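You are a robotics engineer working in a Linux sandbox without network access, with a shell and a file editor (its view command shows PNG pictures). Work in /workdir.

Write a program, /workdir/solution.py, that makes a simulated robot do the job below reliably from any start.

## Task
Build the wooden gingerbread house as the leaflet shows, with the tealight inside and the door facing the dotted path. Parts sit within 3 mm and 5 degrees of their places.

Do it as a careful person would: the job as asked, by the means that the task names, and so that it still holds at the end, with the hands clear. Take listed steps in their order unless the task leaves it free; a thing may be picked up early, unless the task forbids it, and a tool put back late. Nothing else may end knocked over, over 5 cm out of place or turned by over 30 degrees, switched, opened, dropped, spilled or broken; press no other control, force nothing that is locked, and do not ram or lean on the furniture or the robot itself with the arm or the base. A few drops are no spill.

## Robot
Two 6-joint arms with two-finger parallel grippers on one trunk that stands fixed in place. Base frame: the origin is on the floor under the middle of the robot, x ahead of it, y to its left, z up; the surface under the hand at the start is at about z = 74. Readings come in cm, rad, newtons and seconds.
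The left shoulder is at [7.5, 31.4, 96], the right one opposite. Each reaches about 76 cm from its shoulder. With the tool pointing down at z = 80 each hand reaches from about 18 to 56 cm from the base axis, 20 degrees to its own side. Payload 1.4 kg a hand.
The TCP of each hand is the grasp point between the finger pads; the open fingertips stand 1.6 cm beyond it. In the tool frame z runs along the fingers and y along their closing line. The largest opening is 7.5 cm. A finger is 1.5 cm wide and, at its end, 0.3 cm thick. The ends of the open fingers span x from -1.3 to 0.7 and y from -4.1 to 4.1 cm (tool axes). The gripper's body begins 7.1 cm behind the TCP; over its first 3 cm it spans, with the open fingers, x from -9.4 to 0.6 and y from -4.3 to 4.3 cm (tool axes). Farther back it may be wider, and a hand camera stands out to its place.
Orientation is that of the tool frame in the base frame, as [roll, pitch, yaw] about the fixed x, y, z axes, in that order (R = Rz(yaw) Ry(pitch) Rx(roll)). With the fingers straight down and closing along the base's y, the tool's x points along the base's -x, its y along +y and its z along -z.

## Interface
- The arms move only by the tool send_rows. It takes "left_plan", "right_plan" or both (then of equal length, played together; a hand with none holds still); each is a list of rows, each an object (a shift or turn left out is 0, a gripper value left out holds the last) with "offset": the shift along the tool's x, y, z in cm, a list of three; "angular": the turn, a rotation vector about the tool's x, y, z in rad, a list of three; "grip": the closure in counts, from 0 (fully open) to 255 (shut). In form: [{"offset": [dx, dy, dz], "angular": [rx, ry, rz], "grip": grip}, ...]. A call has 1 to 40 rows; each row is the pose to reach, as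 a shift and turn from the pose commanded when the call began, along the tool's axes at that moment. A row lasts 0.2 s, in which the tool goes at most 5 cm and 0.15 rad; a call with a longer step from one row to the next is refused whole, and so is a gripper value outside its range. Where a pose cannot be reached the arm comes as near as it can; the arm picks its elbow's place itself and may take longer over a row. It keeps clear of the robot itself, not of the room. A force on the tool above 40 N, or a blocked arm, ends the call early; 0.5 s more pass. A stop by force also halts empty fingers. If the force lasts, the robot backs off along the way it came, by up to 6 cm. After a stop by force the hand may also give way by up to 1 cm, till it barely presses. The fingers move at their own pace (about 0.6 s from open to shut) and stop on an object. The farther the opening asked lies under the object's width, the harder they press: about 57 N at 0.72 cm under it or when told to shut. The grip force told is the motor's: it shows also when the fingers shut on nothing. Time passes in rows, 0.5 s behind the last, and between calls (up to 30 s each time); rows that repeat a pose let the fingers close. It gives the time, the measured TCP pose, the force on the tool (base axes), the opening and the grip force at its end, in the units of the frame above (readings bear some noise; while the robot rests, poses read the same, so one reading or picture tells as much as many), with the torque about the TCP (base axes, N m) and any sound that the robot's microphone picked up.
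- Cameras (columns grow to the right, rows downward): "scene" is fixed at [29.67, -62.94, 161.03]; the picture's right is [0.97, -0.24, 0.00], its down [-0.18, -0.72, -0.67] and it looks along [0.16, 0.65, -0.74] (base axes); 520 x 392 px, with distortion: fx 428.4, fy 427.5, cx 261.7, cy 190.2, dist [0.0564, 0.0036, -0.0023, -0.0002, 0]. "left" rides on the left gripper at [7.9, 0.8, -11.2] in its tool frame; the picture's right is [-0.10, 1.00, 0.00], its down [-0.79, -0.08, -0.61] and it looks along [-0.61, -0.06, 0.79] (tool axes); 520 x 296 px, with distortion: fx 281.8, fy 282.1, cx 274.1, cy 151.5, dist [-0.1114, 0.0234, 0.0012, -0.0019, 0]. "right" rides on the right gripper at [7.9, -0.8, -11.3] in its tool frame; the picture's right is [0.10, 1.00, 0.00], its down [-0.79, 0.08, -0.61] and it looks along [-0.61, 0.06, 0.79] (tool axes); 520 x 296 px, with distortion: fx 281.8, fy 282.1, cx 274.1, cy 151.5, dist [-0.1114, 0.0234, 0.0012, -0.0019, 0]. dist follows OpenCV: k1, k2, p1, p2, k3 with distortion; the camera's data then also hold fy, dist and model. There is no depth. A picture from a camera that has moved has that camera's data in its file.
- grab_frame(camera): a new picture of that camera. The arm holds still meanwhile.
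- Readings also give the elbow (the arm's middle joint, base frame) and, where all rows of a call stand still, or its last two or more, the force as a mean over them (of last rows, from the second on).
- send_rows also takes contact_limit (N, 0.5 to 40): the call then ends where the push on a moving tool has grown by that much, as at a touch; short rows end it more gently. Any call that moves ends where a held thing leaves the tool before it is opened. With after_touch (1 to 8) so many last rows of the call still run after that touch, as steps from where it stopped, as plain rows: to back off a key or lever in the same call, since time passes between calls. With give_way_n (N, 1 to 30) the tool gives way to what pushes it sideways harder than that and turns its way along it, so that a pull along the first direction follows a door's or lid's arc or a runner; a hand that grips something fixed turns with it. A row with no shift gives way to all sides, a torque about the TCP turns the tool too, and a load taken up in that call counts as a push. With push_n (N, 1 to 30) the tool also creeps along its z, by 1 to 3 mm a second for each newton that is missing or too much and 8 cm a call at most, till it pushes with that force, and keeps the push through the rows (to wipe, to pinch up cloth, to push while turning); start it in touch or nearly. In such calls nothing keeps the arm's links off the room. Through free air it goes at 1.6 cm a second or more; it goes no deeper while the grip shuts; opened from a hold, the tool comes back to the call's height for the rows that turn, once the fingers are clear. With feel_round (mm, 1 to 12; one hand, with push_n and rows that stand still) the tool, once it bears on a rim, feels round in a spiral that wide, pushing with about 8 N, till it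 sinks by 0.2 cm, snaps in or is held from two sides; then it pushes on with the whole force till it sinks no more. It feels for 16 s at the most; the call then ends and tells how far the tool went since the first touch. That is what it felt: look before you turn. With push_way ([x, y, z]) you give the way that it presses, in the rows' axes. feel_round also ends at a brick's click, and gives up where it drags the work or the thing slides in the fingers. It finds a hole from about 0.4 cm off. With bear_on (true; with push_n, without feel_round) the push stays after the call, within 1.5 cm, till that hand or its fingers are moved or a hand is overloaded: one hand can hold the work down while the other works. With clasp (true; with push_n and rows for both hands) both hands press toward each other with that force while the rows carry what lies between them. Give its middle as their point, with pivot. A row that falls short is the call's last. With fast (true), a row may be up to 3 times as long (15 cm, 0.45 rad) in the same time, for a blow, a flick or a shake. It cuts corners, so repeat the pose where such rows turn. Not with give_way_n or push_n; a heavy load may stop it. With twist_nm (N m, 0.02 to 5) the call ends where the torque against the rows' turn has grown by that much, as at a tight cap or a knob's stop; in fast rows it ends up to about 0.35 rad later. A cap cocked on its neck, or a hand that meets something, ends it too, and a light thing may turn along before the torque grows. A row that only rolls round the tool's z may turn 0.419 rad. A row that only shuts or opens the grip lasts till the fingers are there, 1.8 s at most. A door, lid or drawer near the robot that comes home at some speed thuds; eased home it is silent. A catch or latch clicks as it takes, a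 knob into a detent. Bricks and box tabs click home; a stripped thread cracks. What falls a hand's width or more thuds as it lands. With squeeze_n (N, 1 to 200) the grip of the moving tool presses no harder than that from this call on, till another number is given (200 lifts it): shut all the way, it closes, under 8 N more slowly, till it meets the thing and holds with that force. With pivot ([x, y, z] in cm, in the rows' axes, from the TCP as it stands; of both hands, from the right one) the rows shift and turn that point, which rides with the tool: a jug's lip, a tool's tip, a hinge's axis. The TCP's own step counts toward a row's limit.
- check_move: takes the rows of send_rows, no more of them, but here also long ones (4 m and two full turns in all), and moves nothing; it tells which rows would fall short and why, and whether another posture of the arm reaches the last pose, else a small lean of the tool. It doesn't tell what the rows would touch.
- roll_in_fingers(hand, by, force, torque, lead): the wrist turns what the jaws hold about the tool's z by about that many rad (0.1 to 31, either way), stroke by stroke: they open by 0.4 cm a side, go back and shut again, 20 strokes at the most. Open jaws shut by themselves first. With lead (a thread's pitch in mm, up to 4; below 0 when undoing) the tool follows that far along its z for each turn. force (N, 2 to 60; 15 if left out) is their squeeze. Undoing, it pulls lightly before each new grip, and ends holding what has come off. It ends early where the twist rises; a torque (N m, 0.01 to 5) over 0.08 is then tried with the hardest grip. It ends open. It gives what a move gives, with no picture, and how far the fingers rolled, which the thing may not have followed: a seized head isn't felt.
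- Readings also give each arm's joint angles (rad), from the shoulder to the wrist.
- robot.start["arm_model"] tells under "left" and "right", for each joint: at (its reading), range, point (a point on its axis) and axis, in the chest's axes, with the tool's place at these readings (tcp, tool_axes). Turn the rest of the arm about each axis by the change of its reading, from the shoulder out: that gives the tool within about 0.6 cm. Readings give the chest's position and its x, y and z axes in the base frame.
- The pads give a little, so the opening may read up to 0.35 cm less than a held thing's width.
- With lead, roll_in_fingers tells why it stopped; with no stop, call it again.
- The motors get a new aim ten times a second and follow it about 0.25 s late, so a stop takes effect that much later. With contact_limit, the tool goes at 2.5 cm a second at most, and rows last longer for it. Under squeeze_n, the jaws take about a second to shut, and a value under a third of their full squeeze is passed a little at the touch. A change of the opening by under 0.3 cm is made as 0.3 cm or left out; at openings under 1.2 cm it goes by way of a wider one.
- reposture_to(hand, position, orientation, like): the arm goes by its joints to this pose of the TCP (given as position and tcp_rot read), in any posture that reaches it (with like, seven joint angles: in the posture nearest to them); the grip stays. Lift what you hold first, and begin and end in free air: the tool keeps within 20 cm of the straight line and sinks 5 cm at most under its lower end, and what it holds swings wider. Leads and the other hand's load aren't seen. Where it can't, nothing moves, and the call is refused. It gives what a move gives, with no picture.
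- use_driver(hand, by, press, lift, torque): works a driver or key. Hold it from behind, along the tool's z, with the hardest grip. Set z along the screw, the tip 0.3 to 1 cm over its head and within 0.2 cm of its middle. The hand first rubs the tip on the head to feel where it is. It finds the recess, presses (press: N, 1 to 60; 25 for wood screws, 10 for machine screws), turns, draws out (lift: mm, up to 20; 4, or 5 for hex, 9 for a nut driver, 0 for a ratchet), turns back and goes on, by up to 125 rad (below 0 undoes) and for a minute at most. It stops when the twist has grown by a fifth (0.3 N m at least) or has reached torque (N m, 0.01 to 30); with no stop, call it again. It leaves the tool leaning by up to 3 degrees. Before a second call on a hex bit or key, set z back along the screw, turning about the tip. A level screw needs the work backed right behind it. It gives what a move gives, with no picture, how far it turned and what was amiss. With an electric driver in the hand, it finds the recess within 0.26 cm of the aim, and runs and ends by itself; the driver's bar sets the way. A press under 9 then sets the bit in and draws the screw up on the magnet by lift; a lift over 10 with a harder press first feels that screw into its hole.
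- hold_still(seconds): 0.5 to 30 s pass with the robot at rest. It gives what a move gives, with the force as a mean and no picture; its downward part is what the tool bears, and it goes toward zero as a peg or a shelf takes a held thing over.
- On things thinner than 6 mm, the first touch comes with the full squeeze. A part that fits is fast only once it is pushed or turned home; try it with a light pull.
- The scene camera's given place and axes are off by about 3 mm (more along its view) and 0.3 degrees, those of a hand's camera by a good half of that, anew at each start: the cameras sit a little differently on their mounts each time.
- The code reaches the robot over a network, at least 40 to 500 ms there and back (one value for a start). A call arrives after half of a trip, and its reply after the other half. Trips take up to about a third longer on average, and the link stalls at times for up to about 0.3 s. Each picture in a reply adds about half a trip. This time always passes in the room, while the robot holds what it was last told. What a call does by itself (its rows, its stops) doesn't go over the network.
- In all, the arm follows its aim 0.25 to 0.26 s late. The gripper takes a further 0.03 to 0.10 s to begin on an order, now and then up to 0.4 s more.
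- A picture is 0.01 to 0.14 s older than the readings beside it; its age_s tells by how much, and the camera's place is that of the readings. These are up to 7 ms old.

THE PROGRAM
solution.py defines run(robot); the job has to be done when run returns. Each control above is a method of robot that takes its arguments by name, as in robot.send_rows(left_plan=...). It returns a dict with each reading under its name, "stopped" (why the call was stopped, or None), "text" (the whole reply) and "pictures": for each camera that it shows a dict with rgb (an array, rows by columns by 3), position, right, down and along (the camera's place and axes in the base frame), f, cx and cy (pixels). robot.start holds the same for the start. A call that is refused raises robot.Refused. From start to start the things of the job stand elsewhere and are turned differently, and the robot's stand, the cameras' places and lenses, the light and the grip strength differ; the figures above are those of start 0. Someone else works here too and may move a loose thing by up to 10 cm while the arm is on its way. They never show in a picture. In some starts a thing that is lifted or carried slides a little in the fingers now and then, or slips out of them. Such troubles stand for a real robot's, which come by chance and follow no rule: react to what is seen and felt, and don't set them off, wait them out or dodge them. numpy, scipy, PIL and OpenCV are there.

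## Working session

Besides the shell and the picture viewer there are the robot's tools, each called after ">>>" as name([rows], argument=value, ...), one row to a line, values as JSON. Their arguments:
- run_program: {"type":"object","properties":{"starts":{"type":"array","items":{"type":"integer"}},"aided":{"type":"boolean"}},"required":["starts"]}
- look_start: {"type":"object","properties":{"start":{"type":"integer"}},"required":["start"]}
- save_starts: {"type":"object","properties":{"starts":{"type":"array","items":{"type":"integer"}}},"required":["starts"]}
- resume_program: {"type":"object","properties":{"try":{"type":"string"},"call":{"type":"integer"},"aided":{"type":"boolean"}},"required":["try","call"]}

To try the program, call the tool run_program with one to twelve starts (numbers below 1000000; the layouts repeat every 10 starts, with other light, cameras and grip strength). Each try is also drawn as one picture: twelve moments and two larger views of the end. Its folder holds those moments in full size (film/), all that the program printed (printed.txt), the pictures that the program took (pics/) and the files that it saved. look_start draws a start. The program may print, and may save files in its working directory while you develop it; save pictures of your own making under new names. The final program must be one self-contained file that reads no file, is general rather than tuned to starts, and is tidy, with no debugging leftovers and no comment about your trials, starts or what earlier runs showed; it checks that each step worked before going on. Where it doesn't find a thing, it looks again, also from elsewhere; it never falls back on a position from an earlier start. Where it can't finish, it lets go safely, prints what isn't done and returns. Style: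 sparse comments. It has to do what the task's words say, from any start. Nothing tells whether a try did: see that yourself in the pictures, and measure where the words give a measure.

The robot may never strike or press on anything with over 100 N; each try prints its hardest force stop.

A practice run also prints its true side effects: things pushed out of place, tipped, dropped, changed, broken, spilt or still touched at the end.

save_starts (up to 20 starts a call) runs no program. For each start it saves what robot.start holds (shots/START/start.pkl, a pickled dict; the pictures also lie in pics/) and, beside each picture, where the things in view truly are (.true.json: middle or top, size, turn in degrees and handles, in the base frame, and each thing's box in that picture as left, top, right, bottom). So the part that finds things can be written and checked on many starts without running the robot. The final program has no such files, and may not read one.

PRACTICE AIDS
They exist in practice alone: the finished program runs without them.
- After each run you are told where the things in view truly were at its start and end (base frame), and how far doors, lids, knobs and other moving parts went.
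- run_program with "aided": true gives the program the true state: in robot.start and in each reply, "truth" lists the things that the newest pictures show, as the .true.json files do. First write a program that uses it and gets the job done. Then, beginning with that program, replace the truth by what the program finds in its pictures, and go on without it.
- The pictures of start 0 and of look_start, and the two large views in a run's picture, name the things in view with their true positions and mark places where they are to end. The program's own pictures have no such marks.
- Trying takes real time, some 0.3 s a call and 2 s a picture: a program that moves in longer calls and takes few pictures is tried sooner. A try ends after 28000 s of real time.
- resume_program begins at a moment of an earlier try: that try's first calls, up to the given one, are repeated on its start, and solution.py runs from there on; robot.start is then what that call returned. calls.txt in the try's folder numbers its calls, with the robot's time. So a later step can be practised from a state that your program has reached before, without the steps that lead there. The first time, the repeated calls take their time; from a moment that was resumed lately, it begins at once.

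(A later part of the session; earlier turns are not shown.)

View /tmp/v.png

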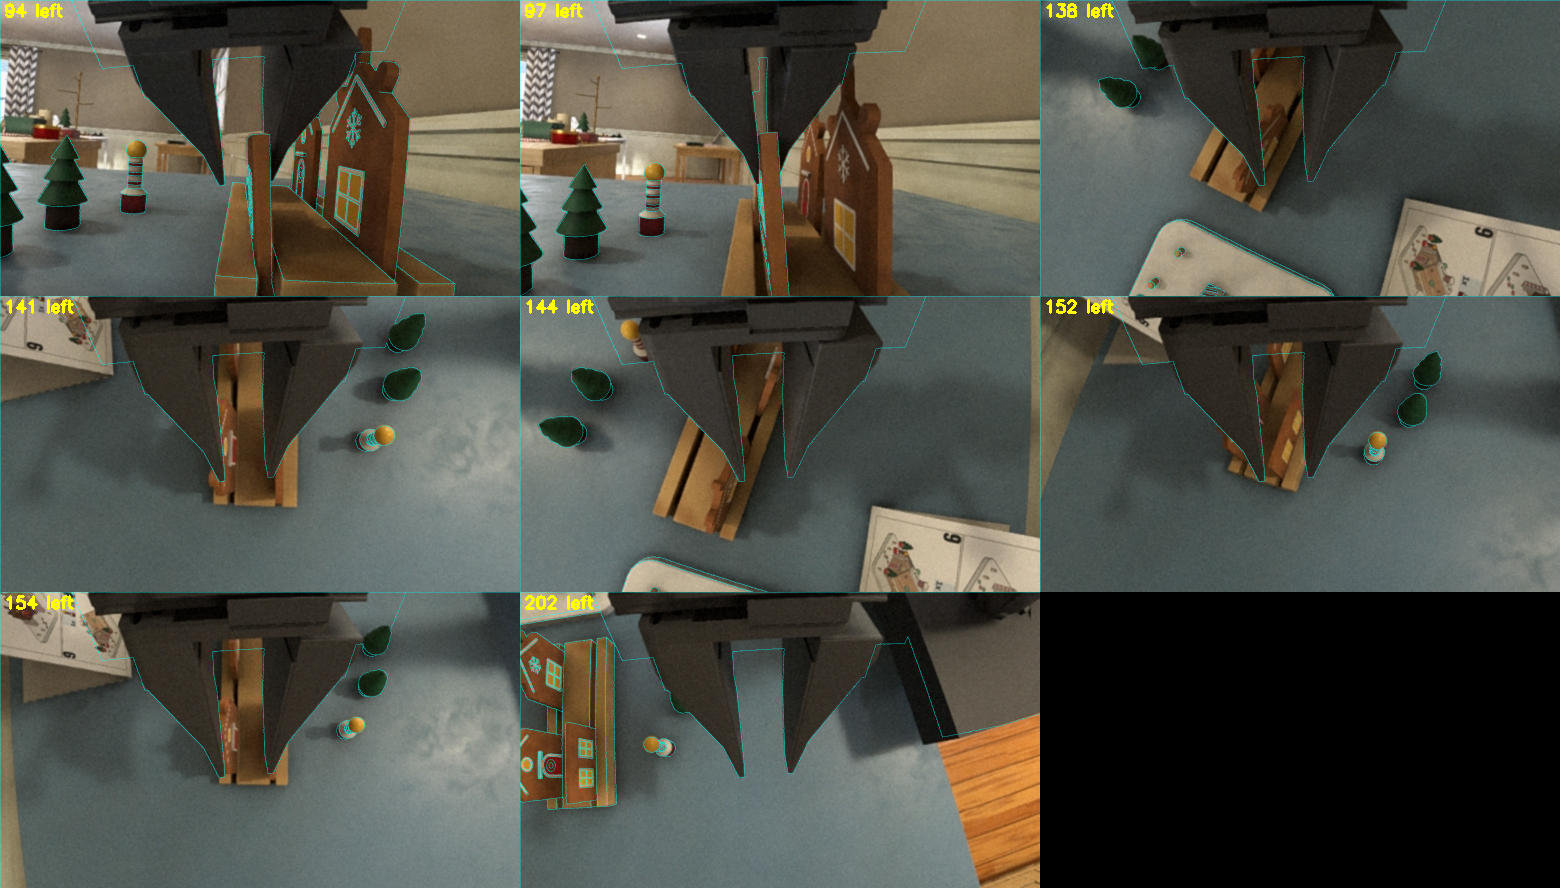

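```bash
cd /workdir && cat src/a_geom.py src/b_render.py src/c_models.py
```

```text
import contextlib
import functools
import itertools

import cv2
import numpy as np
from scipy.sparse.csgraph import dijkstra
from scipy.spatial import ConvexHull
from scipy.spatial.transform import Rotation

# Lengths are in cm; a pose is a 4 x 4 matrix.
DEG = np.pi / 180
EX, EY, EZ = np.eye(3)
norm = np.linalg.norm
chance = np.random.default_rng(0)


def unit(v):
    return np.asarray(v, float) / norm(v)


def skew(v):
    return np.array([[0, -v[2], v[1]], [v[2], 0, -v[0]], [-v[1], v[0], 0]])


def turn(vector):
    return cv2.Rodrigues(np.asarray(vector, float))[0]


def turn_of(R):
    return Rotation.from_matrix(R[:3, :3]).as_rotvec()


def pose(R=np.eye(3), p=(0, 0, 0)):
    T = np.eye(4)
    T[:3, :3], T[:3, 3] = R, p
    return T


def shift(x=0, y=0, z=0):
    return pose(p=(x, y, z))


def spin(axis, degrees):
    return pose(turn(np.multiply(axis, degrees * DEG)))


def inv(T):
    return pose(T[:3, :3].T, -T[:3, :3].T @ T[:3, 3])


def apply(T, points):
    return np.asarray(points) @ T[:3, :3].T + T[:3, 3]


def gap(A, B):
    """Shift and turn, in base axes, that lead from pose B to pose A."""
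    return np.r_[A[:3, 3] - B[:3, 3], turn_of(A[:3, :3] @ B[:3, :3].T)]


def offset(A, B):
    """Shift and turn of pose B from pose A, in the axes of A."""
    T = inv(A) @ B
    return np.r_[T[:3, 3], turn_of(T)]


def sizes(six):
    return np.multiply(six, [1, 1, 1, DEG, DEG, DEG])


def within(goal, T, tolerance, share=1.):
    return (abs(offset(goal, T)) < share * sizes(tolerance)).all()


def nudged(T, step):
    return pose(turn(step[3:]) @ T[:3, :3], T[:3, 3] + step[:3])


def heading(T):
    return np.arctan2(T[1, 0], T[0, 0]) / DEG


def lean(T):
    return np.arccos(np.clip(T[2, 2], -1, 1)) / DEG


# ---------------------------------------------------------------- drawing known shapes

class Block:
    """The convex hull of some points."""

    def __init__(self, points, colour, paint=(), hole=None):
        hull = ConvexHull(np.array(points, float))
        planes = hull.equations[np.unique(hull.equations.round(4), axis=0, return_index=True)[1]]
        self.corners, self.normals, self.offsets = hull.points[hull.vertices], planes[:, :3], -planes[:, 3]
        self.colour, self.paint, self.hole = colour, paint, hole

    def cast(self, origin, R, rays):
        room = self.offsets - self.normals @ origin
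        front = room < 0
        if not front.any():
            return np.zeros(0, int), np.zeros(0), np.zeros((0, 3))
        near = (self.normals @ R / room[:, None]).astype(np.float32)
        entry = near[front] @ rays
        first = entry.min(0)
        hit = np.flatnonzero(first > np.maximum((near[~front] @ rays).max(0), 1e-4))
        return hit, 1 / first[hit], self.normals[front][entry[:, hit].argmin(0)]

    def distance(self, points):
        return (points @ self.normals.T - self.offsets).max(-1)


class Turned:
    """A cone, cylinder or ball about an upright axis: radius squared = a + b z + c z z."""

    def __init__(self, z0, z1, r0, r1, colour, paint=(), hole=None, at=(0, 0), belly=None):
        heights = [z0, (z0 + z1) / 2, z1]
        radii = np.array([r0, belly or (r0 + r1) / 2, r1])
        self.square, self.span = np.polyfit(heights, radii ** 2, 2), (z0, z1)
        self.centre, r = np.array([*at, 0.]), radii.max()
        self.corners = self.centre + list(itertools.product((-r, r), (-r, r), self.span))
        self.colour, self.paint, self.hole = colour, paint, hole

    def cast(self, origin, R, rays):
        (c, b, a), (z0, z1) = self.square, self.span
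        (x, y, z), (dx, dy, dz) = origin - self.centre, R @ rays
        A = dx * dx + dy * dy - c * dz * dz
        B = x * dx + y * dy - (c * z + b / 2) * dz
        with np.errstate(all='ignore'):
            side = (-B - np.sqrt(B * B - A * (x * x + y * y - a - b * z - c * z * z))) / A
            height = z + side * dz
            side[~((height >= z0) & (height <= z1) & (side > 0))] = np.inf
            end = z1 if z > z1 else z0
            cap = (end - z) / dz
            inside = (x + cap * dx) ** 2 + (y + cap * dy) ** 2 <= a + b * end + c * end * end
            cap[~(inside & (cap > 0) & (not z0 < z < z1))] = np.inf
        hit = np.flatnonzero(np.minimum(side, cap) < np.inf)
        depth, flat = np.minimum(side, cap)[hit], (cap < side)[hit]
        normal = np.c_[x + depth * dx[hit], y + depth * dy[hit], -b / 2 - c * (z + depth * dz[hit])]
        normal[flat] = EZ if z > z1 else -EZ
        return hit, depth, normal / (norm(normal, axis=1)[:, None] + 1e-9)

    def distance(self, points):
        x, y, z = np.moveaxis(points - self.centre, -1, 0)
        level = np.clip(z, *self.span)
        radial = np.hypot(x, y) - np.sqrt(np.maximum(np.polyval(self.square, level), 0))
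        return np.maximum(radial, np.maximum(z - self.span[1], self.span[0] - z))


def box(x, y, z, colour, **more):
    return Block(list(itertools.product(x, y, z)), colour, **more)


def ball(z, r, colour, **more):
    return Turned(z - r, z + r, 0, 0, colour, belly=r, **more)


class Lens:
    FINE = 2
    known = {}

    def __init__(self, picture):
        self.size = picture['rgb'].shape[:2]
        self.K = np.array([[picture['f'], 0, picture['cx']], [0, picture['fy'], picture['cy']], [0, 0, 1]])
        self.dist = np.array(picture['dist'], float)
        # Scattered sample points keep straight edges from snapping to the pixel grid.
        grid = np.mgrid[:self.size[0] * self.FINE, :self.size[1] * self.FINE][::-1]
        spots = (grid + .5 + np.random.default_rng(0).uniform(-.5, .5, grid.shape)) / self.FINE - .5
        self.grid = self.rays(spots.reshape(2, -1).T).T.reshape(3, *grid.shape[1:]).astype(np.float32)

    @classmethod
    def of(cls, picture):
        key = (picture['f'], picture['cx'], picture['cy'], *picture['dist'])
        if key not in cls.known:
            cls.known[key] = cls(picture)
        return cls.known[key]

    def rays(self, pixels):
        flat = cv2.undistortPoints(np.reshape(pixels, (-1, 1, 2)).astype(float), self.K, self.dist)[:, 0]
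        return np.c_[flat, np.ones(len(flat))]

    def pixels(self, points):
        depth = np.maximum(points[..., 2], .05)
        x, y = np.clip(points[..., 0] / depth, -1.6, 1.6), np.clip(points[..., 1] / depth, -1.2, 1.2)
        k1, k2, p1, p2 = self.dist[:4]
        r = x * x + y * y
        gain = 1 + k1 * r + k2 * r * r
        u = x * gain + 2 * p1 * x * y + p2 * (r + 2 * x * x)
        v = y * gain + 2 * p2 * x * y + p1 * (r + 2 * y * y)
        return np.stack([self.K[0, 0] * u + self.K[0, 2], self.K[1, 1] * v + self.K[1, 2]], -1)

    def window(self, points, margin):
        """Rows and columns of the fine grid that hold these points."""
        spots = (self.pixels(points) + .5) * self.FINE
        limit = np.array(self.size[::-1]) * self.FINE
        (x0, y0), (x1, y1) = np.clip([spots.min(0) - margin, spots.max(0) + margin], 0, limit).astype(int)
        return (y0, y1, x0, x1) if points[:, 2].max() > .5 else (0, 0, 0, 0)


def draw(lens, camera, bodies, window=None):
    """Colour, depth and body number on the lens's fine grid; bodies are (solids, pose)."""
    shape = lens.grid.shape[1:]
    colour, depth = np.empty((*shape, 3), np.float32), np.full(shape, 1e3, np.float32)
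    colour[:] = CLOTH
    owner = np.full(shape, -1, np.int16)
    top, bottom, left, right = window or (0, shape[0], 0, shape[1])
    for number, (solids, T) in enumerate(bodies):
        eye = inv(T) @ camera
        origin, R = eye[:3, 3], eye[:3, :3]
        for solid in solids:
            y0, y1, x0, x1 = lens.window((solid.corners - origin) @ R, 6)
            y0, y1, x0, x1 = max(y0, top), min(y1, bottom), max(x0, left), min(x1, right)
            if y1 <= y0 or x1 <= x0:
                continue
            rays = lens.grid[:, y0:y1, x0:x1].reshape(3, -1)
            hit, far, normal = solid.cast(origin, R, rays)
            at = (y0 + hit // (x1 - x0)) * shape[1] + x0 + hit % (x1 - x0)
            seen = far < depth.ravel()[at]
            hit, far, at, shade = hit[seen], far[seen], at[seen], .76 + .24 * (normal @ T[2, :3])[seen]
            tint = np.tile(np.float32(solid.colour), (len(hit), 1))
            if solid.paint or solid.hole:
                way = R @ rays[:, hit]
                spot = (origin[:, None] + way * far).astype(np.float32)
                for covers, dye in solid.paint:
                    tint[covers(*spot)] = dye
                if solid.hole:
                    inside, dye = solid.hole
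                    back = np.where(way[2] < 0, solid.corners[:, 2].min(), solid.corners[:, 2].max())
                    mouth = inside(*spot[:2])
                    tint[mouth] = dye
                    keep = ~(mouth & inside(*(spot + way * (back - spot[2]) / way[2])[:2]))
                    far, at, shade, tint = far[keep], at[keep], shade[keep], tint[keep]
            colour.reshape(-1, 3)[at], depth.ravel()[at], owner.ravel()[at] = tint * shade[:, None], far, number
    return colour, depth, owner


# ---------------------------------------------------------------- the kit and the hand
# Each shape stands on z = 0. The house's origin lies under the ring, with y toward its back.

CLOTH, SNOW, ICING, DARK = (84, 102, 105), (190, 178, 160), (200, 190, 172), (52, 50, 48)
RED, GREEN, YELLOW, BROWN, WOOD = (130, 25, 24), (35, 68, 41), (200, 153, 48), (126, 74, 38), (155, 118, 70)
FLOOR, HALF_WIDTH, HALF_LENGTH, APEX, SLOPE = 1.6, 4.5, 5., 10.6, 40
FIR_PEGS, LAMP_PEG = [(7.11, -9.91), (-7.11, -9.91)], (-3, -11)
SIDES = (1, -1)


def stroke(x, z, a, b, r):
    (ax, az), (dx, dz) = a, np.subtract(b, a)
    t = np.clip(((x - ax) * dx + (z - az) * dz) / (dx * dx + dz * dz), 0, 1)
    return np.hypot(x - ax - t * dx, z - az - t * dz) < r


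def disc(height, r, dye):
    return lambda x, y, z: np.hypot(x, z - height) < r, dye


def bands(heights, half, dye):
    return lambda x, y, z: (abs(z[:, None] - heights) < half).any(1), dye


def windows(cx, cz, hx, hz, frame):
    def panes(x, y, z):
        u, v = abs(abs(x) - cx), abs(z - cz)
        return (np.minimum(u, v) > .075) & (u < hx - frame) & (v < hz - frame)

    return [(lambda x, y, z: (abs(abs(x) - cx) < hx) & (abs(z - cz) < hz), ICING), (panes, YELLOW)]


def beads(first, count, r, dye):
    return lambda x, y, z: np.hypot(abs(abs(x[:, None]) - first - 1.61 * np.arange(count)).min(1), z - .745) < r, dye


def plate(outline, **more):
    return Block([(x, y, z) for x, z in outline for y in (-.3, .3)], BROWN, **more)


def post(sx, sy):
    def stripes(x, y, z):
        end, side = sy * y > 5.93, sx * x > 5.42
        u = np.where(end, -sy * (x - sx * 4.765), sx * (y - sy * 5.265))
        return (end | side) & (abs(u) < .6) & (abs(z - 4.365) < 2.715) & ((z - .626 * u - .34) % 1.104 < .52)

    def upright(x, y, **more):
        return box(np.multiply(x, sx), np.multiply(y, sy), (FLOOR, 7.6), SNOW, **more)

    return [upright((4.1, 5.43), (4.6, 5.94), paint=[(stripes, RED)]), upright((3.6, 4.1), (5.4, 5.93)),
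            upright((4.9, 5.42), (4.1, 4.6)), upright((3.6, 4.1), (4.1, 4.6))]


def base_shape():
    def dots(cx, cy):
        return lambda x, y, z: np.hypot(x - cx, abs(y - cy) - 1.6) < .63

    slab = [(sx * (7.5 + r * np.cos(a)), sy * (7.75 + r * np.sin(a)) - 2.75, z)
            for sx in SIDES for sy in SIDES for a in np.linspace(0, np.pi / 2, 5)
            for r, z in ((2.28, 0), (2.52, .25), (2.52, FLOOR - .16), (2.36, FLOOR))]
    return [Block(slab, SNOW, [(dots(.4, -8.4), RED), (dots(-.4, -10), GREEN)]),
            Turned(FLOOR, 2.15, 2.34, 2.34, RED, hole=(lambda x, y: np.hypot(x, y) < 2, (92, 18, 17))),
            *(Turned(*span, .4, r, (175, 135, 80), at=at) for at in (*FIR_PEGS, LAMP_PEG)
              for span, r in (((FLOOR, 2.81), .4), ((2.81, 2.96), .25))),
            *(solid for sx in SIDES for sy in SIDES for solid in post(sx, sy))]


def gable_shape(paint):
    def tab(half, length):
        return [(side * u, 0, v) for side in SIDES
                for u, v in ((half, -.2), (half, length - .3), (.58 * half, length))]

    icing = (lambda x, y, z: stroke(abs(x), z, (0, 9.68), (3.22, 7), .14), ICING)
    tabs = [apply(shift(z=APEX), tab(.29, 1.7))]
    tabs += [apply(shift(z=APEX) @ spin(EY, side * SLOPE) @ shift(side * 2.88), tab(.475, 1.1)) for side in SIDES]
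    return [plate([(-4.05, 0), (4.05, 0), (4.05, 7.2), (0, APEX), (-4.05, 7.2)], paint=[icing] + paint),
            *(plate(points[:, ::2]) for points in tabs)]


def snowflake(x, y, z):
    spot = z - 7 + 1j * x
    spot = abs(spot) * np.exp(1j * abs((np.angle(spot) + np.pi / 6) % (np.pi / 3) - np.pi / 6))
    return stroke(spot.real, spot.imag, (0, 0), (.97, 0), .07) | stroke(spot.real, spot.imag, (.55, 0), (.8, .25), .07)


def arch(r, dye):
    return lambda x, y, z: (np.hypot(x, np.maximum(z - 3.35, 0)) < r) & (z > .3), dye


def scallops(x, y, z):
    u = np.where(x > 1.4, x - 1.71, x + .1)
    return (z > .59) & ((u > -.05) & (abs(np.hypot(u, y % 1.725 - .8625) - .8625) < .1) | (x > 3.33))


DOOR = [disc(7, .82, ICING), disc(7, .56, YELLOW), arch(1.45, ICING), arch(1.15, RED),
        disc(3.27, .74, (60, 60, 35)), disc(3.27, .35, RED)]
KNOB, FLAME = (50, 110, 55), (205, 140, 50)
SHAPES = {
    'base': base_shape(),
    'holder': [box((-11.2, 11.2), (-4.2, 4.2), (0, .8), (70, 50, 25)),
               *(box((-11.2, 11.2), y, (0, 2.2), WOOD) for y in ((-4.22, -2.85), (-1.97, 1.97), (2.85, 4.22)))],
    'tealight': [Turned(0, 1.7, 1.87, 1.88, (180, 160, 118)), Turned(1.7, 2.22, .31, .4, FLAME),
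                 Turned(2.22, 3.6, .4, .03, FLAME, belly=.25)],
    'side wall': [plate([(side * x, z) for side in SIDES for x, z in ((4.35, 0), (4.54, .25), (4.54, 6.2))],
                        paint=windows(1.77, 3.26, 1.11, 1.39, .26) + [beads(0, 3, .27, ICING), beads(.8, 2, .2, RED)])],
    'window gable': gable_shape(windows(0, 3.37, 1.71, 1.52, .24) + [(snowflake, ICING)]),
    'door gable': gable_shape(DOOR) + [box((-1.57, 1.57), (-.6, .6), (5.05, 5.33), ICING)],
    'roof panel': [box((-4.1, 4.1), (-6.9, 6.9), (0, .6), BROWN, paint=[(scallops, ICING)],
                       hole=(lambda x, y: (abs(x + 1.7) < .565) & (abs(abs(y) - 5) < .35), (40, 26, 18))),
                   Turned(.6, 1.6, .94, .91, KNOB), Turned(1.6, 2.4, .91, 0, KNOB, belly=.78)],
    'ridge bar': [box((-1.2, 1.2), (-6.6, 6.6), (0, 1.05), SNOW,
                      hole=(lambda x, y: np.hypot(x, abs(y) - 5) < .45, (90, 78, 55))),
                  Turned(1.05, 2.35, .48, .48, SNOW), Turned(2.35, 2.5, .48, .36, SNOW),
                  *(Turned(1.05, 1.33, .36, 0, RED, at=(0, y), belly=.29) for y in (-3.4, -2.1, 2.1, 3.4))],
    'chimney': [Turned(0, 2.58, 1.09, 1.09, RED, paint=[bands((.63, 1.33, 2.03), .1, (185, 150, 135))]),
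                Turned(2.58, 2.95, 1.27, 1.29, SNOW), Turned(2.95, 3.3, 1.29, .48, SNOW, belly=1.04)],
    'fir': [Turned(0, 1.73, 1.12, 1.05, (50, 32, 20)), Turned(1.73, 3.21, 1.6, .77, GREEN),
            Turned(3.21, 4.65, 1.3, .52, GREEN), Turned(4.65, 6.2, .9, .03, GREEN)],
    'lamp post': [Turned(0, 1.6, 1.07, 1.07, (105, 20, 24)), Turned(1.6, 2.05, 1.11, .61, SNOW),
                  Turned(2.05, 5, .61, .61, SNOW, paint=[bands((2.5, 3.3, 4.1), .135, RED)]),
                  ball(5.33, .87, YELLOW)],
}


def finger_shape(side):
    sections = [(1.6, -.65, .55, 0, .29, .29), (-1.03, -2.87, .53, .06, .77, .6), (-4.6, -6.15, .56, .55, 2.23, 1.5)]
    rings = [[(back, side * inner, z), (front, side * inner, z), (front, side * outer, z), (back, side * heel, z)]
             for z, back, front, inner, outer, heel in sections]
    return [Block(rings[0] + rings[1], DARK), Block(rings[1] + rings[2], DARK)]


FINGERS = [finger_shape(side) for side in SIDES]
WRIST = [box((-9.4, .7), (-4.3, 4.3), (-10, -6), DARK), Turned(-20, -10, 2.9, 2.9, DARK, at=(-4.4, 0)),
         box((-2, 10), (-2.3, 2.3), (-14, -9.8), DARK)]
KNUCKLES = [[box((-9.4, .6), (0, side * 2.3), (-7.1, -4.6), DARK)] for side in SIDES]
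SHELF = Block(list(itertools.product((-15, 16.5), (-43, 43), (84, 91.5))), DARK)


def hand_balls(width, lens):
    """Centres and radii of balls that fill the hand, in the tool's axes."""
    balls = [(x, y, -8.5, 1.6) for x in np.linspace(-8, -.8, 4) for y in np.linspace(-2.9, 2.9, 4)]
    balls += [(-4.4, 0, -12, 3.1), (-4.4, 0, -16.6, 3.6), (1.5, 0, -12.5, 1.2), (4.5, 0, -12.5, 1.2)]
    balls += [(*apply(lens, (0, 0, -1.2)), 1.9)]
    for side in SIDES:
        balls += [(x, side * (width / 2 + 1.15), -5.8, 1.3) for x in np.linspace(-8.2, -.6, 5)]
        for z in (1.44, 1.05, .55, -.1, -.8, -1.6, -2.4, -3.2, -4):
            back, inner, outer = (np.interp(z, (-4.6, -1.03, 1.6), column)
                                  for column in ((-6.15, -2.87, -.65), (.55, .06, 0), (2.23, .77, .29)))
            r = (outer - inner) / 2
            count = int((.55 - back - 2 * r) / max(1.8 * r, .5)) + 2
            balls += [(x, side * (width / 2 + inner + r), z, r) for x in np.linspace(back + r, .55 - r, count)]
    return np.array(balls)
```

```bash
cd /workdir && cat src/d_fit.py src/e_kin.py
```

```text
# ---------------------------------------------------------------- fitting shapes to pictures

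OPPONENT = np.float32([[.5, 1.1, .6], [.5, -1.1, .6], [.5, 0, -1.2]]) / np.float32(SNOW)[:, None]
PROFILE = np.arange(-3, 3.1, .5)
# An edge as drawn, or with a shadow on one of its sides.
SHADOWS = np.float32([1 + 0 * PROFILE, .75 + .25 * np.tanh(PROFILE), .75 - .25 * np.tanh(PROFILE)])


class Frame:
    """A pose that may be known only roughly."""

    def __init__(self, T, spread=None):
        self.T = T
        self.loosen(spread)

    def loosen(self, spread, prior=None):
        """Spread is in the frame's own axes: six sizes in cm and degrees, a covariance, or none."""
        if np.ndim(spread) == 1:
            spread = np.diag(sizes(spread) ** 2)
        self.prior = self.T if prior is None else prior
        self.cover, self.stiff = spread, None if spread is None else np.linalg.inv(spread)

    def step(self, by):
        self.T = self.T @ nudged(np.eye(4), by)

    def moved(self):
        return offset(self.prior, self.T)


def placed(chain):
    T = np.eye(4)
    for frame in chain:
        T = T @ frame.T
    return T


class Body:
    """Solids at the end of a chain of frames; one that isn't tracked only hides others."""

    def __init__(self, solids, *chain, tracked=True, margin=0):
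        self.solids, self.chain, self.tracked, self.margin = solids, chain, tracked, margin
        self.edges = self.matched = 0

    @property
    def T(self):
        return placed(self.chain)

    @property
    def share(self):
        return self.matched / max(self.edges, 1)

    def corners(self):
        return apply(self.T, np.vstack([solid.corners for solid in self.solids]))


class View:
    def __init__(self, picture, *chain):
        self.picture, self.lens, self.chain = picture, Lens.of(picture), chain
        self.rgb = picture['rgb'].astype(np.float32)
        self.tones = self.rgb @ OPPONENT

    @property
    def T(self):
        return placed(self.chain)

    def pixels(self, points):
        return self.lens.pixels(apply(inv(self.T), points))


def sampled(image, spots):
    spots = spots.astype(np.float32)
    return cv2.remap(image, spots[..., 0], spots[..., 1], cv2.INTER_LINEAR, borderMode=cv2.BORDER_REPLICATE)


class Edges:
    """The colour edges that the tracked bodies should show in a view, each with its profile."""

    def __init__(self, view, bodies, most=350):
        self.view, self.bodies, fine, camera = view, bodies, Lens.FINE, view.T
        corners = np.vstack([body.corners() for body in bodies if body.tracked])
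        window = y0, y1, x0, x1 = view.lens.window(apply(inv(camera), corners), 16)
        self.owner = np.zeros(0, int)
        if min(y1 - y0, x1 - x0) < 24:
            return
        drawn = draw(view.lens, camera, [(body.solids, body.T) for body in bodies], window)
        colour, depth, owner = (layer[y0:y1, x0:x1] for layer in drawn)
        tones = cv2.transform(colour, OPPONENT.T)
        soft = cv2.GaussianBlur(tones, (0, 0), .9 * fine)

        size = np.ones((1, 3), np.float32)
        steps = [cv2.transform(cv2.absdiff(tones[:-1, :-1], other), size) > .42
                 for other in (tones[1:, :-1], tones[:-1, 1:])]
        row, col = np.nonzero((steps[0] | steps[1])[7:-7, 7:-7])
        row, col = row + 7, col + 7
        down = steps[0][row, col]
        nearer = depth[row + down, col + ~down] < depth[row, col]
        front = row + (down & nearer), col + (~down & nearer)
        tracked = np.array([body.tracked for body in bodies] + [False])
        cells = (row // 4 * 1000 + col // 4) * len(tracked) + owner[front]
        keep = np.random.default_rng(0).permutation(np.unique(cells, return_index=True)[1])
        keep = keep[tracked[owner[front][keep]]]
        keep = np.concatenate([keep[owner[front][keep] == n][:most] for n in range(len(bodies))])
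        if not len(keep):
            return
        spot = np.c_[col + ~down / 2, row + down / 2][keep]
        far, owner = depth[front][keep], owner[front][keep]

        around = spot[:, None] + np.array(list(itertools.product((-2, 0, 2), repeat=2)))
        gx, gy = (sampled(soft, around + e) - sampled(soft, around - e) for e in np.eye(2))
        a, b = (gx * gx - gy * gy).sum((1, 2)), 2 * (gx * gy).sum((1, 2))
        angle = np.arctan2(b, a) / 2
        normal = np.c_[np.cos(angle), np.sin(angle)]
        profiles = sampled(soft, spot[:, None] + fine * PROFILE[:, None] * normal[:, None])[:, None] * SHADOWS[..., None]
        level = profiles[..., 0].mean(2)
        profiles -= profiles.mean(2, keepdims=True)
        strength = norm(profiles, axis=(2, 3)) + 1e-3
        good = (np.hypot(a, b) > .7 * (gx * gx + gy * gy).sum((1, 2))) & (strength[:, 0] > .3)
        if not good.any():
            return
        self.owner, self.normal, self.strength = owner[good], normal[good], strength[good, 0]
        self.profiles, self.contrast = (profiles / strength[..., None, None])[good], (strength / level)[good]
        self.spot = (spot[good] + (x0, y0) + .5) / fine - .5
        self.local = apply(camera, view.lens.rays(self.spot) * far[good, None])
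        for n in np.unique(self.owner):
            self.local[self.owner == n] = apply(inv(bodies[n].T), self.local[self.owner == n])

    def points(self):
        poses = np.array([body.T for body in self.bodies])[self.owner]
        return np.einsum('nij,nj->ni', poses[:, :3, :3], self.local) + poses[:, :3, 3]

    def match(self, reach):
        """Looks along each edge's normal, up to reach pixels, for its profile."""
        here = self.view.pixels(self.points())
        moves = np.arange(-reach, reach + .1, .5)
        line = np.arange(PROFILE[0] - reach, PROFILE[-1] + reach + .1, .5)
        strip = sampled(self.view.tones, here[:, None] + line[:, None] * self.normal[:, None])
        pieces = np.lib.stride_tricks.sliding_window_view(strip, len(PROFILE), axis=1)
        sums = pieces.sum(3)
        overlap = np.einsum('nmcp,nkpc->nkm', pieces, self.profiles, optimize=True)
        power = np.einsum('nmcp,nmcp->nm', pieces, pieces) - (sums ** 2).sum(2) / len(PROFILE)
        wanted = np.maximum(self.contrast[..., None] * np.clip(sums[:, None, :, 0] / len(PROFILE), .2, 1), .15)
        alike = overlap / np.sqrt(np.maximum(power, 0)[:, None] + (.15 * wanted) ** 2)
        score = alike * np.clip(2 * overlap / wanted, 0, 1) - .15 * (moves / reach) ** 2 - [[0], [.1], [.1]]
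        index, shadow = np.arange(len(here)), score.max(2).argmax(1)
        alike, score = alike[index, shadow], score[index, shadow]
        best = np.clip(score.argmax(1), 1, len(moves) - 2)
        before, peak, after = (alike[index, best + k] for k in (-1, 0, 1))
        move = moves[best] + .25 * np.clip((after - before) / np.maximum(2 * peak - before - after, 1e-4), -2, 2)
        self.goal = here + move[:, None] * self.normal
        inside = ((self.goal > 2) & (self.goal < np.array(self.view.lens.size[::-1]) - 3)).all(1)
        self.weight = np.clip((score[index, best] - .55) / .3, 0, 1) * np.minimum(self.strength, 1.2) * inside

    def misses(self):
        return ((self.view.pixels(self.points()) - self.goal) * self.normal).sum(1)

    def slopes(self, frames, way=None):
        """How each edge moves in the picture as each frame shifts and turns in its own axes."""
        points, way = self.points(), self.normal if way is None else way
        here = self.view.pixels(points)
        pull = np.stack([((self.view.pixels(points + .01 * e) - here) * way).sum(1) / .01 for e in np.eye(3)], 1)
        J = np.zeros((len(points), len(frames), 6))
        chains = [(self.view.chain, -1, slice(None))]
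        chains += [(self.bodies[n].chain, 1, self.owner == n) for n in np.unique(self.owner)]
        for chain, sign, mine in chains:
            for k, frame in enumerate(chain):
                if frame in frames:
                    T = placed(chain[:k + 1])
                    both = np.c_[pull[mine] @ T[:3, :3], np.cross(points[mine] - T[:3, 3], pull[mine]) @ T[:3, :3]]
                    J[mine, frames.index(frame)] += sign * both
        return J.reshape(len(points), -1)

    def likeness(self, frame, steps, width):
        """Counts, for each of many steps of a frame, the edges that would meet their like in the picture."""
        motion = np.stack([self.slopes([frame], way) for way in np.eye(2)], 1)
        some = np.random.default_rng(0).permutation(np.flatnonzero(motion.any((1, 2))))[:200]
        if not len(some):
            return 0
        spots = self.spot[some] + (steps @ motion[some].reshape(-1, 6).T).reshape(len(steps), -1, 2)
        tones, across = cv2.GaussianBlur(self.view.tones, (0, 0), width / 2), width * self.normal[some]
        seen = sampled(tones, spots + across) - sampled(tones, spots - across)
        wanted = self.profiles[some, 0, -3] - self.profiles[some, 0, 2]
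        wanted /= norm(wanted, axis=1)[:, None] + .1
        return (np.clip((seen * wanted).sum(2) / np.sqrt((seen * seen).sum(2) + .03), 0, 1) ** 2).sum(1)


def edge_sets(views, bodies):
    sets = [Edges(view, bodies) for view in views if any(body.tracked for body in bodies)]
    return [edges for edges in sets if len(edges.owner)]


def hunt(views, bodies, frame, count=2500):
    """Tries many poses of a frame that is too loose for a fit, and keeps the likeliest."""
    sets, rng, steps = edge_sets(views, bodies), np.random.default_rng(0), np.zeros((1, 6))
    scatter = np.linalg.cholesky(np.linalg.inv(frame.stiff)).T
    for size, width in ((1.3, 3.5), (.45, 2.5), (.2, 2), (.08, 1.5)):
        tries = steps[rng.integers(len(steps), size=count)] + size * rng.normal(size=(count, 6)) @ scatter
        steps = np.vstack([steps, tries])
        score = sum(edges.likeness(frame, steps, width) for edges in sets) - .3 * (steps @ frame.stiff * steps).sum(1)
        steps = steps[np.argsort(-score)[:30]]
    frame.step(steps[0])


def fit(views, bodies, rounds=((8, 5), (4, 2.5), (2,))):
    """Moves the loose frames till the bodies' edges lie on those of the pictures."""
    frames = list(dict.fromkeys(f for item in views + bodies for f in item.chain if f.stiff is not None))
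    sets = []
    for reaches in rounds:
        sets = edge_sets(views, bodies)
        for reach in reaches:
            for edges in sets:
                edges.match(reach)
            for scale in (.5 * reach, .25 * reach, .2 * reach):
                settle(frames, sets, scale)
    for n, body in enumerate(bodies):
        body.edges = sum((edges.owner == n).sum() for edges in sets)
        body.matched = sum(((edges.owner == n) & (edges.weight > .1) & (abs(edges.misses()) < 1)).sum()
                           for edges in sets)
    return sets


def settle(frames, sets, scale):
    H, g = np.zeros((6 * len(frames),) * 2), np.zeros(6 * len(frames))
    for k, frame in enumerate(frames):
        mine = slice(6 * k, 6 * k + 6)
        H[mine, mine], g[mine] = frame.stiff, frame.stiff @ frame.moved()
    for edges in sets:
        miss, J = edges.misses(), edges.slopes(frames)
        # Neighbouring edge points err together, so each counts for little.
        weight = edges.weight / (1 + (miss / scale) ** 2) / (1 + scale) ** 2
        H += J.T @ (J * weight[:, None])
        g += J.T @ (miss * weight)
    cover = np.linalg.inv(H)
    for k, (frame, step) in enumerate(zip(frames, (-cover @ g).reshape(-1, 6))):
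        frame.step(step)
        frame.cover = cover[6 * k:6 * k + 6, 6 * k:6 * k + 6]


# ---------------------------------------------------------------- the arms' geometry

JOINTS = [0, 1, 3, 4, 5, 6]
SQUARE = np.array([0, 0, 1, 1, 1, 0]) * np.pi / 2
DOWN = np.diag([-1., 1, -1])


def about(axis, angle):
    K, angle = skew(axis), np.asarray(angle)[..., None, None]
    return np.eye(3) + np.sin(angle) * K + (1 - np.cos(angle)) * (K @ K)


def aimed(yaw=0, pitch=0, roll=0, twist=0):
    """A hand that points down, then leans ahead by pitch and to its left by roll."""
    return spin(EZ, yaw) @ spin(EY, -pitch) @ spin(EX, roll) @ spin(EZ, twist) @ pose(DOWN)


class Linkage:
    """Both ways between joint angles and tool poses, for whole arrays of them."""

    def __init__(self, start, side):
        model = start['arm_model'][side]
        T = pose(np.transpose(start['chest axes']), start['chest position'])
        points, axes = [], []
        for k, angle in zip(JOINTS, SQUARE):
            point, axis = np.array(model['point'][k]), unit(model['axis'][k])
            points.append(apply(T, point))
            axes.append(T[:3, :3] @ axis)
            R = turn(axis * (angle - model['at'][k]))
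            T = T @ pose(R, point - R @ point)
        flat = np.array([1, 0, 1])
        self.range = np.array(model['range'])[JOINTS]
        self.sign = np.sign([axes[0][2], axes[4][0], axes[5][2]])
        self.foot = points[0]
        wrist = np.array([points[5][0], points[3][1], points[4][2]])
        self.links = np.diff([*points[:4], wrist], axis=0) * flat
        self.hand = DOWN @ (apply(T, model['tcp']) - wrist) * flat

    def frames(self, q):
        """The places of foot, shoulder, elbow, wrist and hand joint, and the links' turns."""
        q = np.moveaxis(np.asarray(q) - SQUARE, -1, 0)
        swing = about(EZ, self.sign[0] * q[0])
        turns = [swing] + [swing @ about(EY, angle) for angle in np.cumsum(q[1:4], axis=0)]
        steps = [R @ link for R, link in zip(turns, self.links)]
        places = self.foot + np.cumsum([0 * steps[0]] + steps, axis=0)
        turns.append(turns[-1] @ about(EX, self.sign[1] * q[4]))
        turns.append(turns[-1] @ about(EZ, self.sign[2] * q[5]) @ DOWN)
        return places, turns

    def tool(self, q):
        places, turns = self.frames(q)
        T = np.zeros(turns[-1].shape[:-2] + (4, 4))
        T[..., :3, :3], T[..., :3, 3], T[..., 3, 3] = turns[-1], places[-1] + turns[-1] @ self.hand, 1
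        return T

    def joints(self, T):
        """Elbow up; not a number where the pose is too far."""
        R = T[..., :3, :3]
        wrist = T[..., :3, 3] - R @ self.hand - self.foot
        swing = np.arctan2(wrist[..., 1], wrist[..., 0])
        M = about(EZ, -swing) @ R @ DOWN
        pitch = np.arctan2(M[..., 0, 2], M[..., 2, 2])
        roll, twist = -np.arcsin(np.clip(M[..., 1, 2], -1, 1)), np.arctan2(M[..., 1, 0], M[..., 1, 1])
        first, upper, fore, last = self.links[:, 2] + 1j * self.links[:, 0]
        span = wrist[..., 2] + 1j * np.hypot(wrist[..., 0], wrist[..., 1]) - first - last * np.exp(1j * pitch)
        with np.errstate(invalid='ignore'):
            bend = np.arccos((abs(span) ** 2 - abs(upper) ** 2 - abs(fore) ** 2) / (2 * abs(upper * fore)))
            elbow = bend - np.angle(fore / upper)
            shoulder = np.angle(span / (upper + fore * np.exp(1j * elbow)))
        q = [self.sign[0] * swing, shoulder, elbow, pitch - shoulder - elbow, self.sign[1] * roll, self.sign[2] * twist]
        return np.stack(q, -1) + SQUARE

    def slopes(self, q):
        T = self.tool(q)
        return np.transpose([gap(moved, T) / 1e-4 for moved in self.tool(q + 1e-4 * np.eye(6))])
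```

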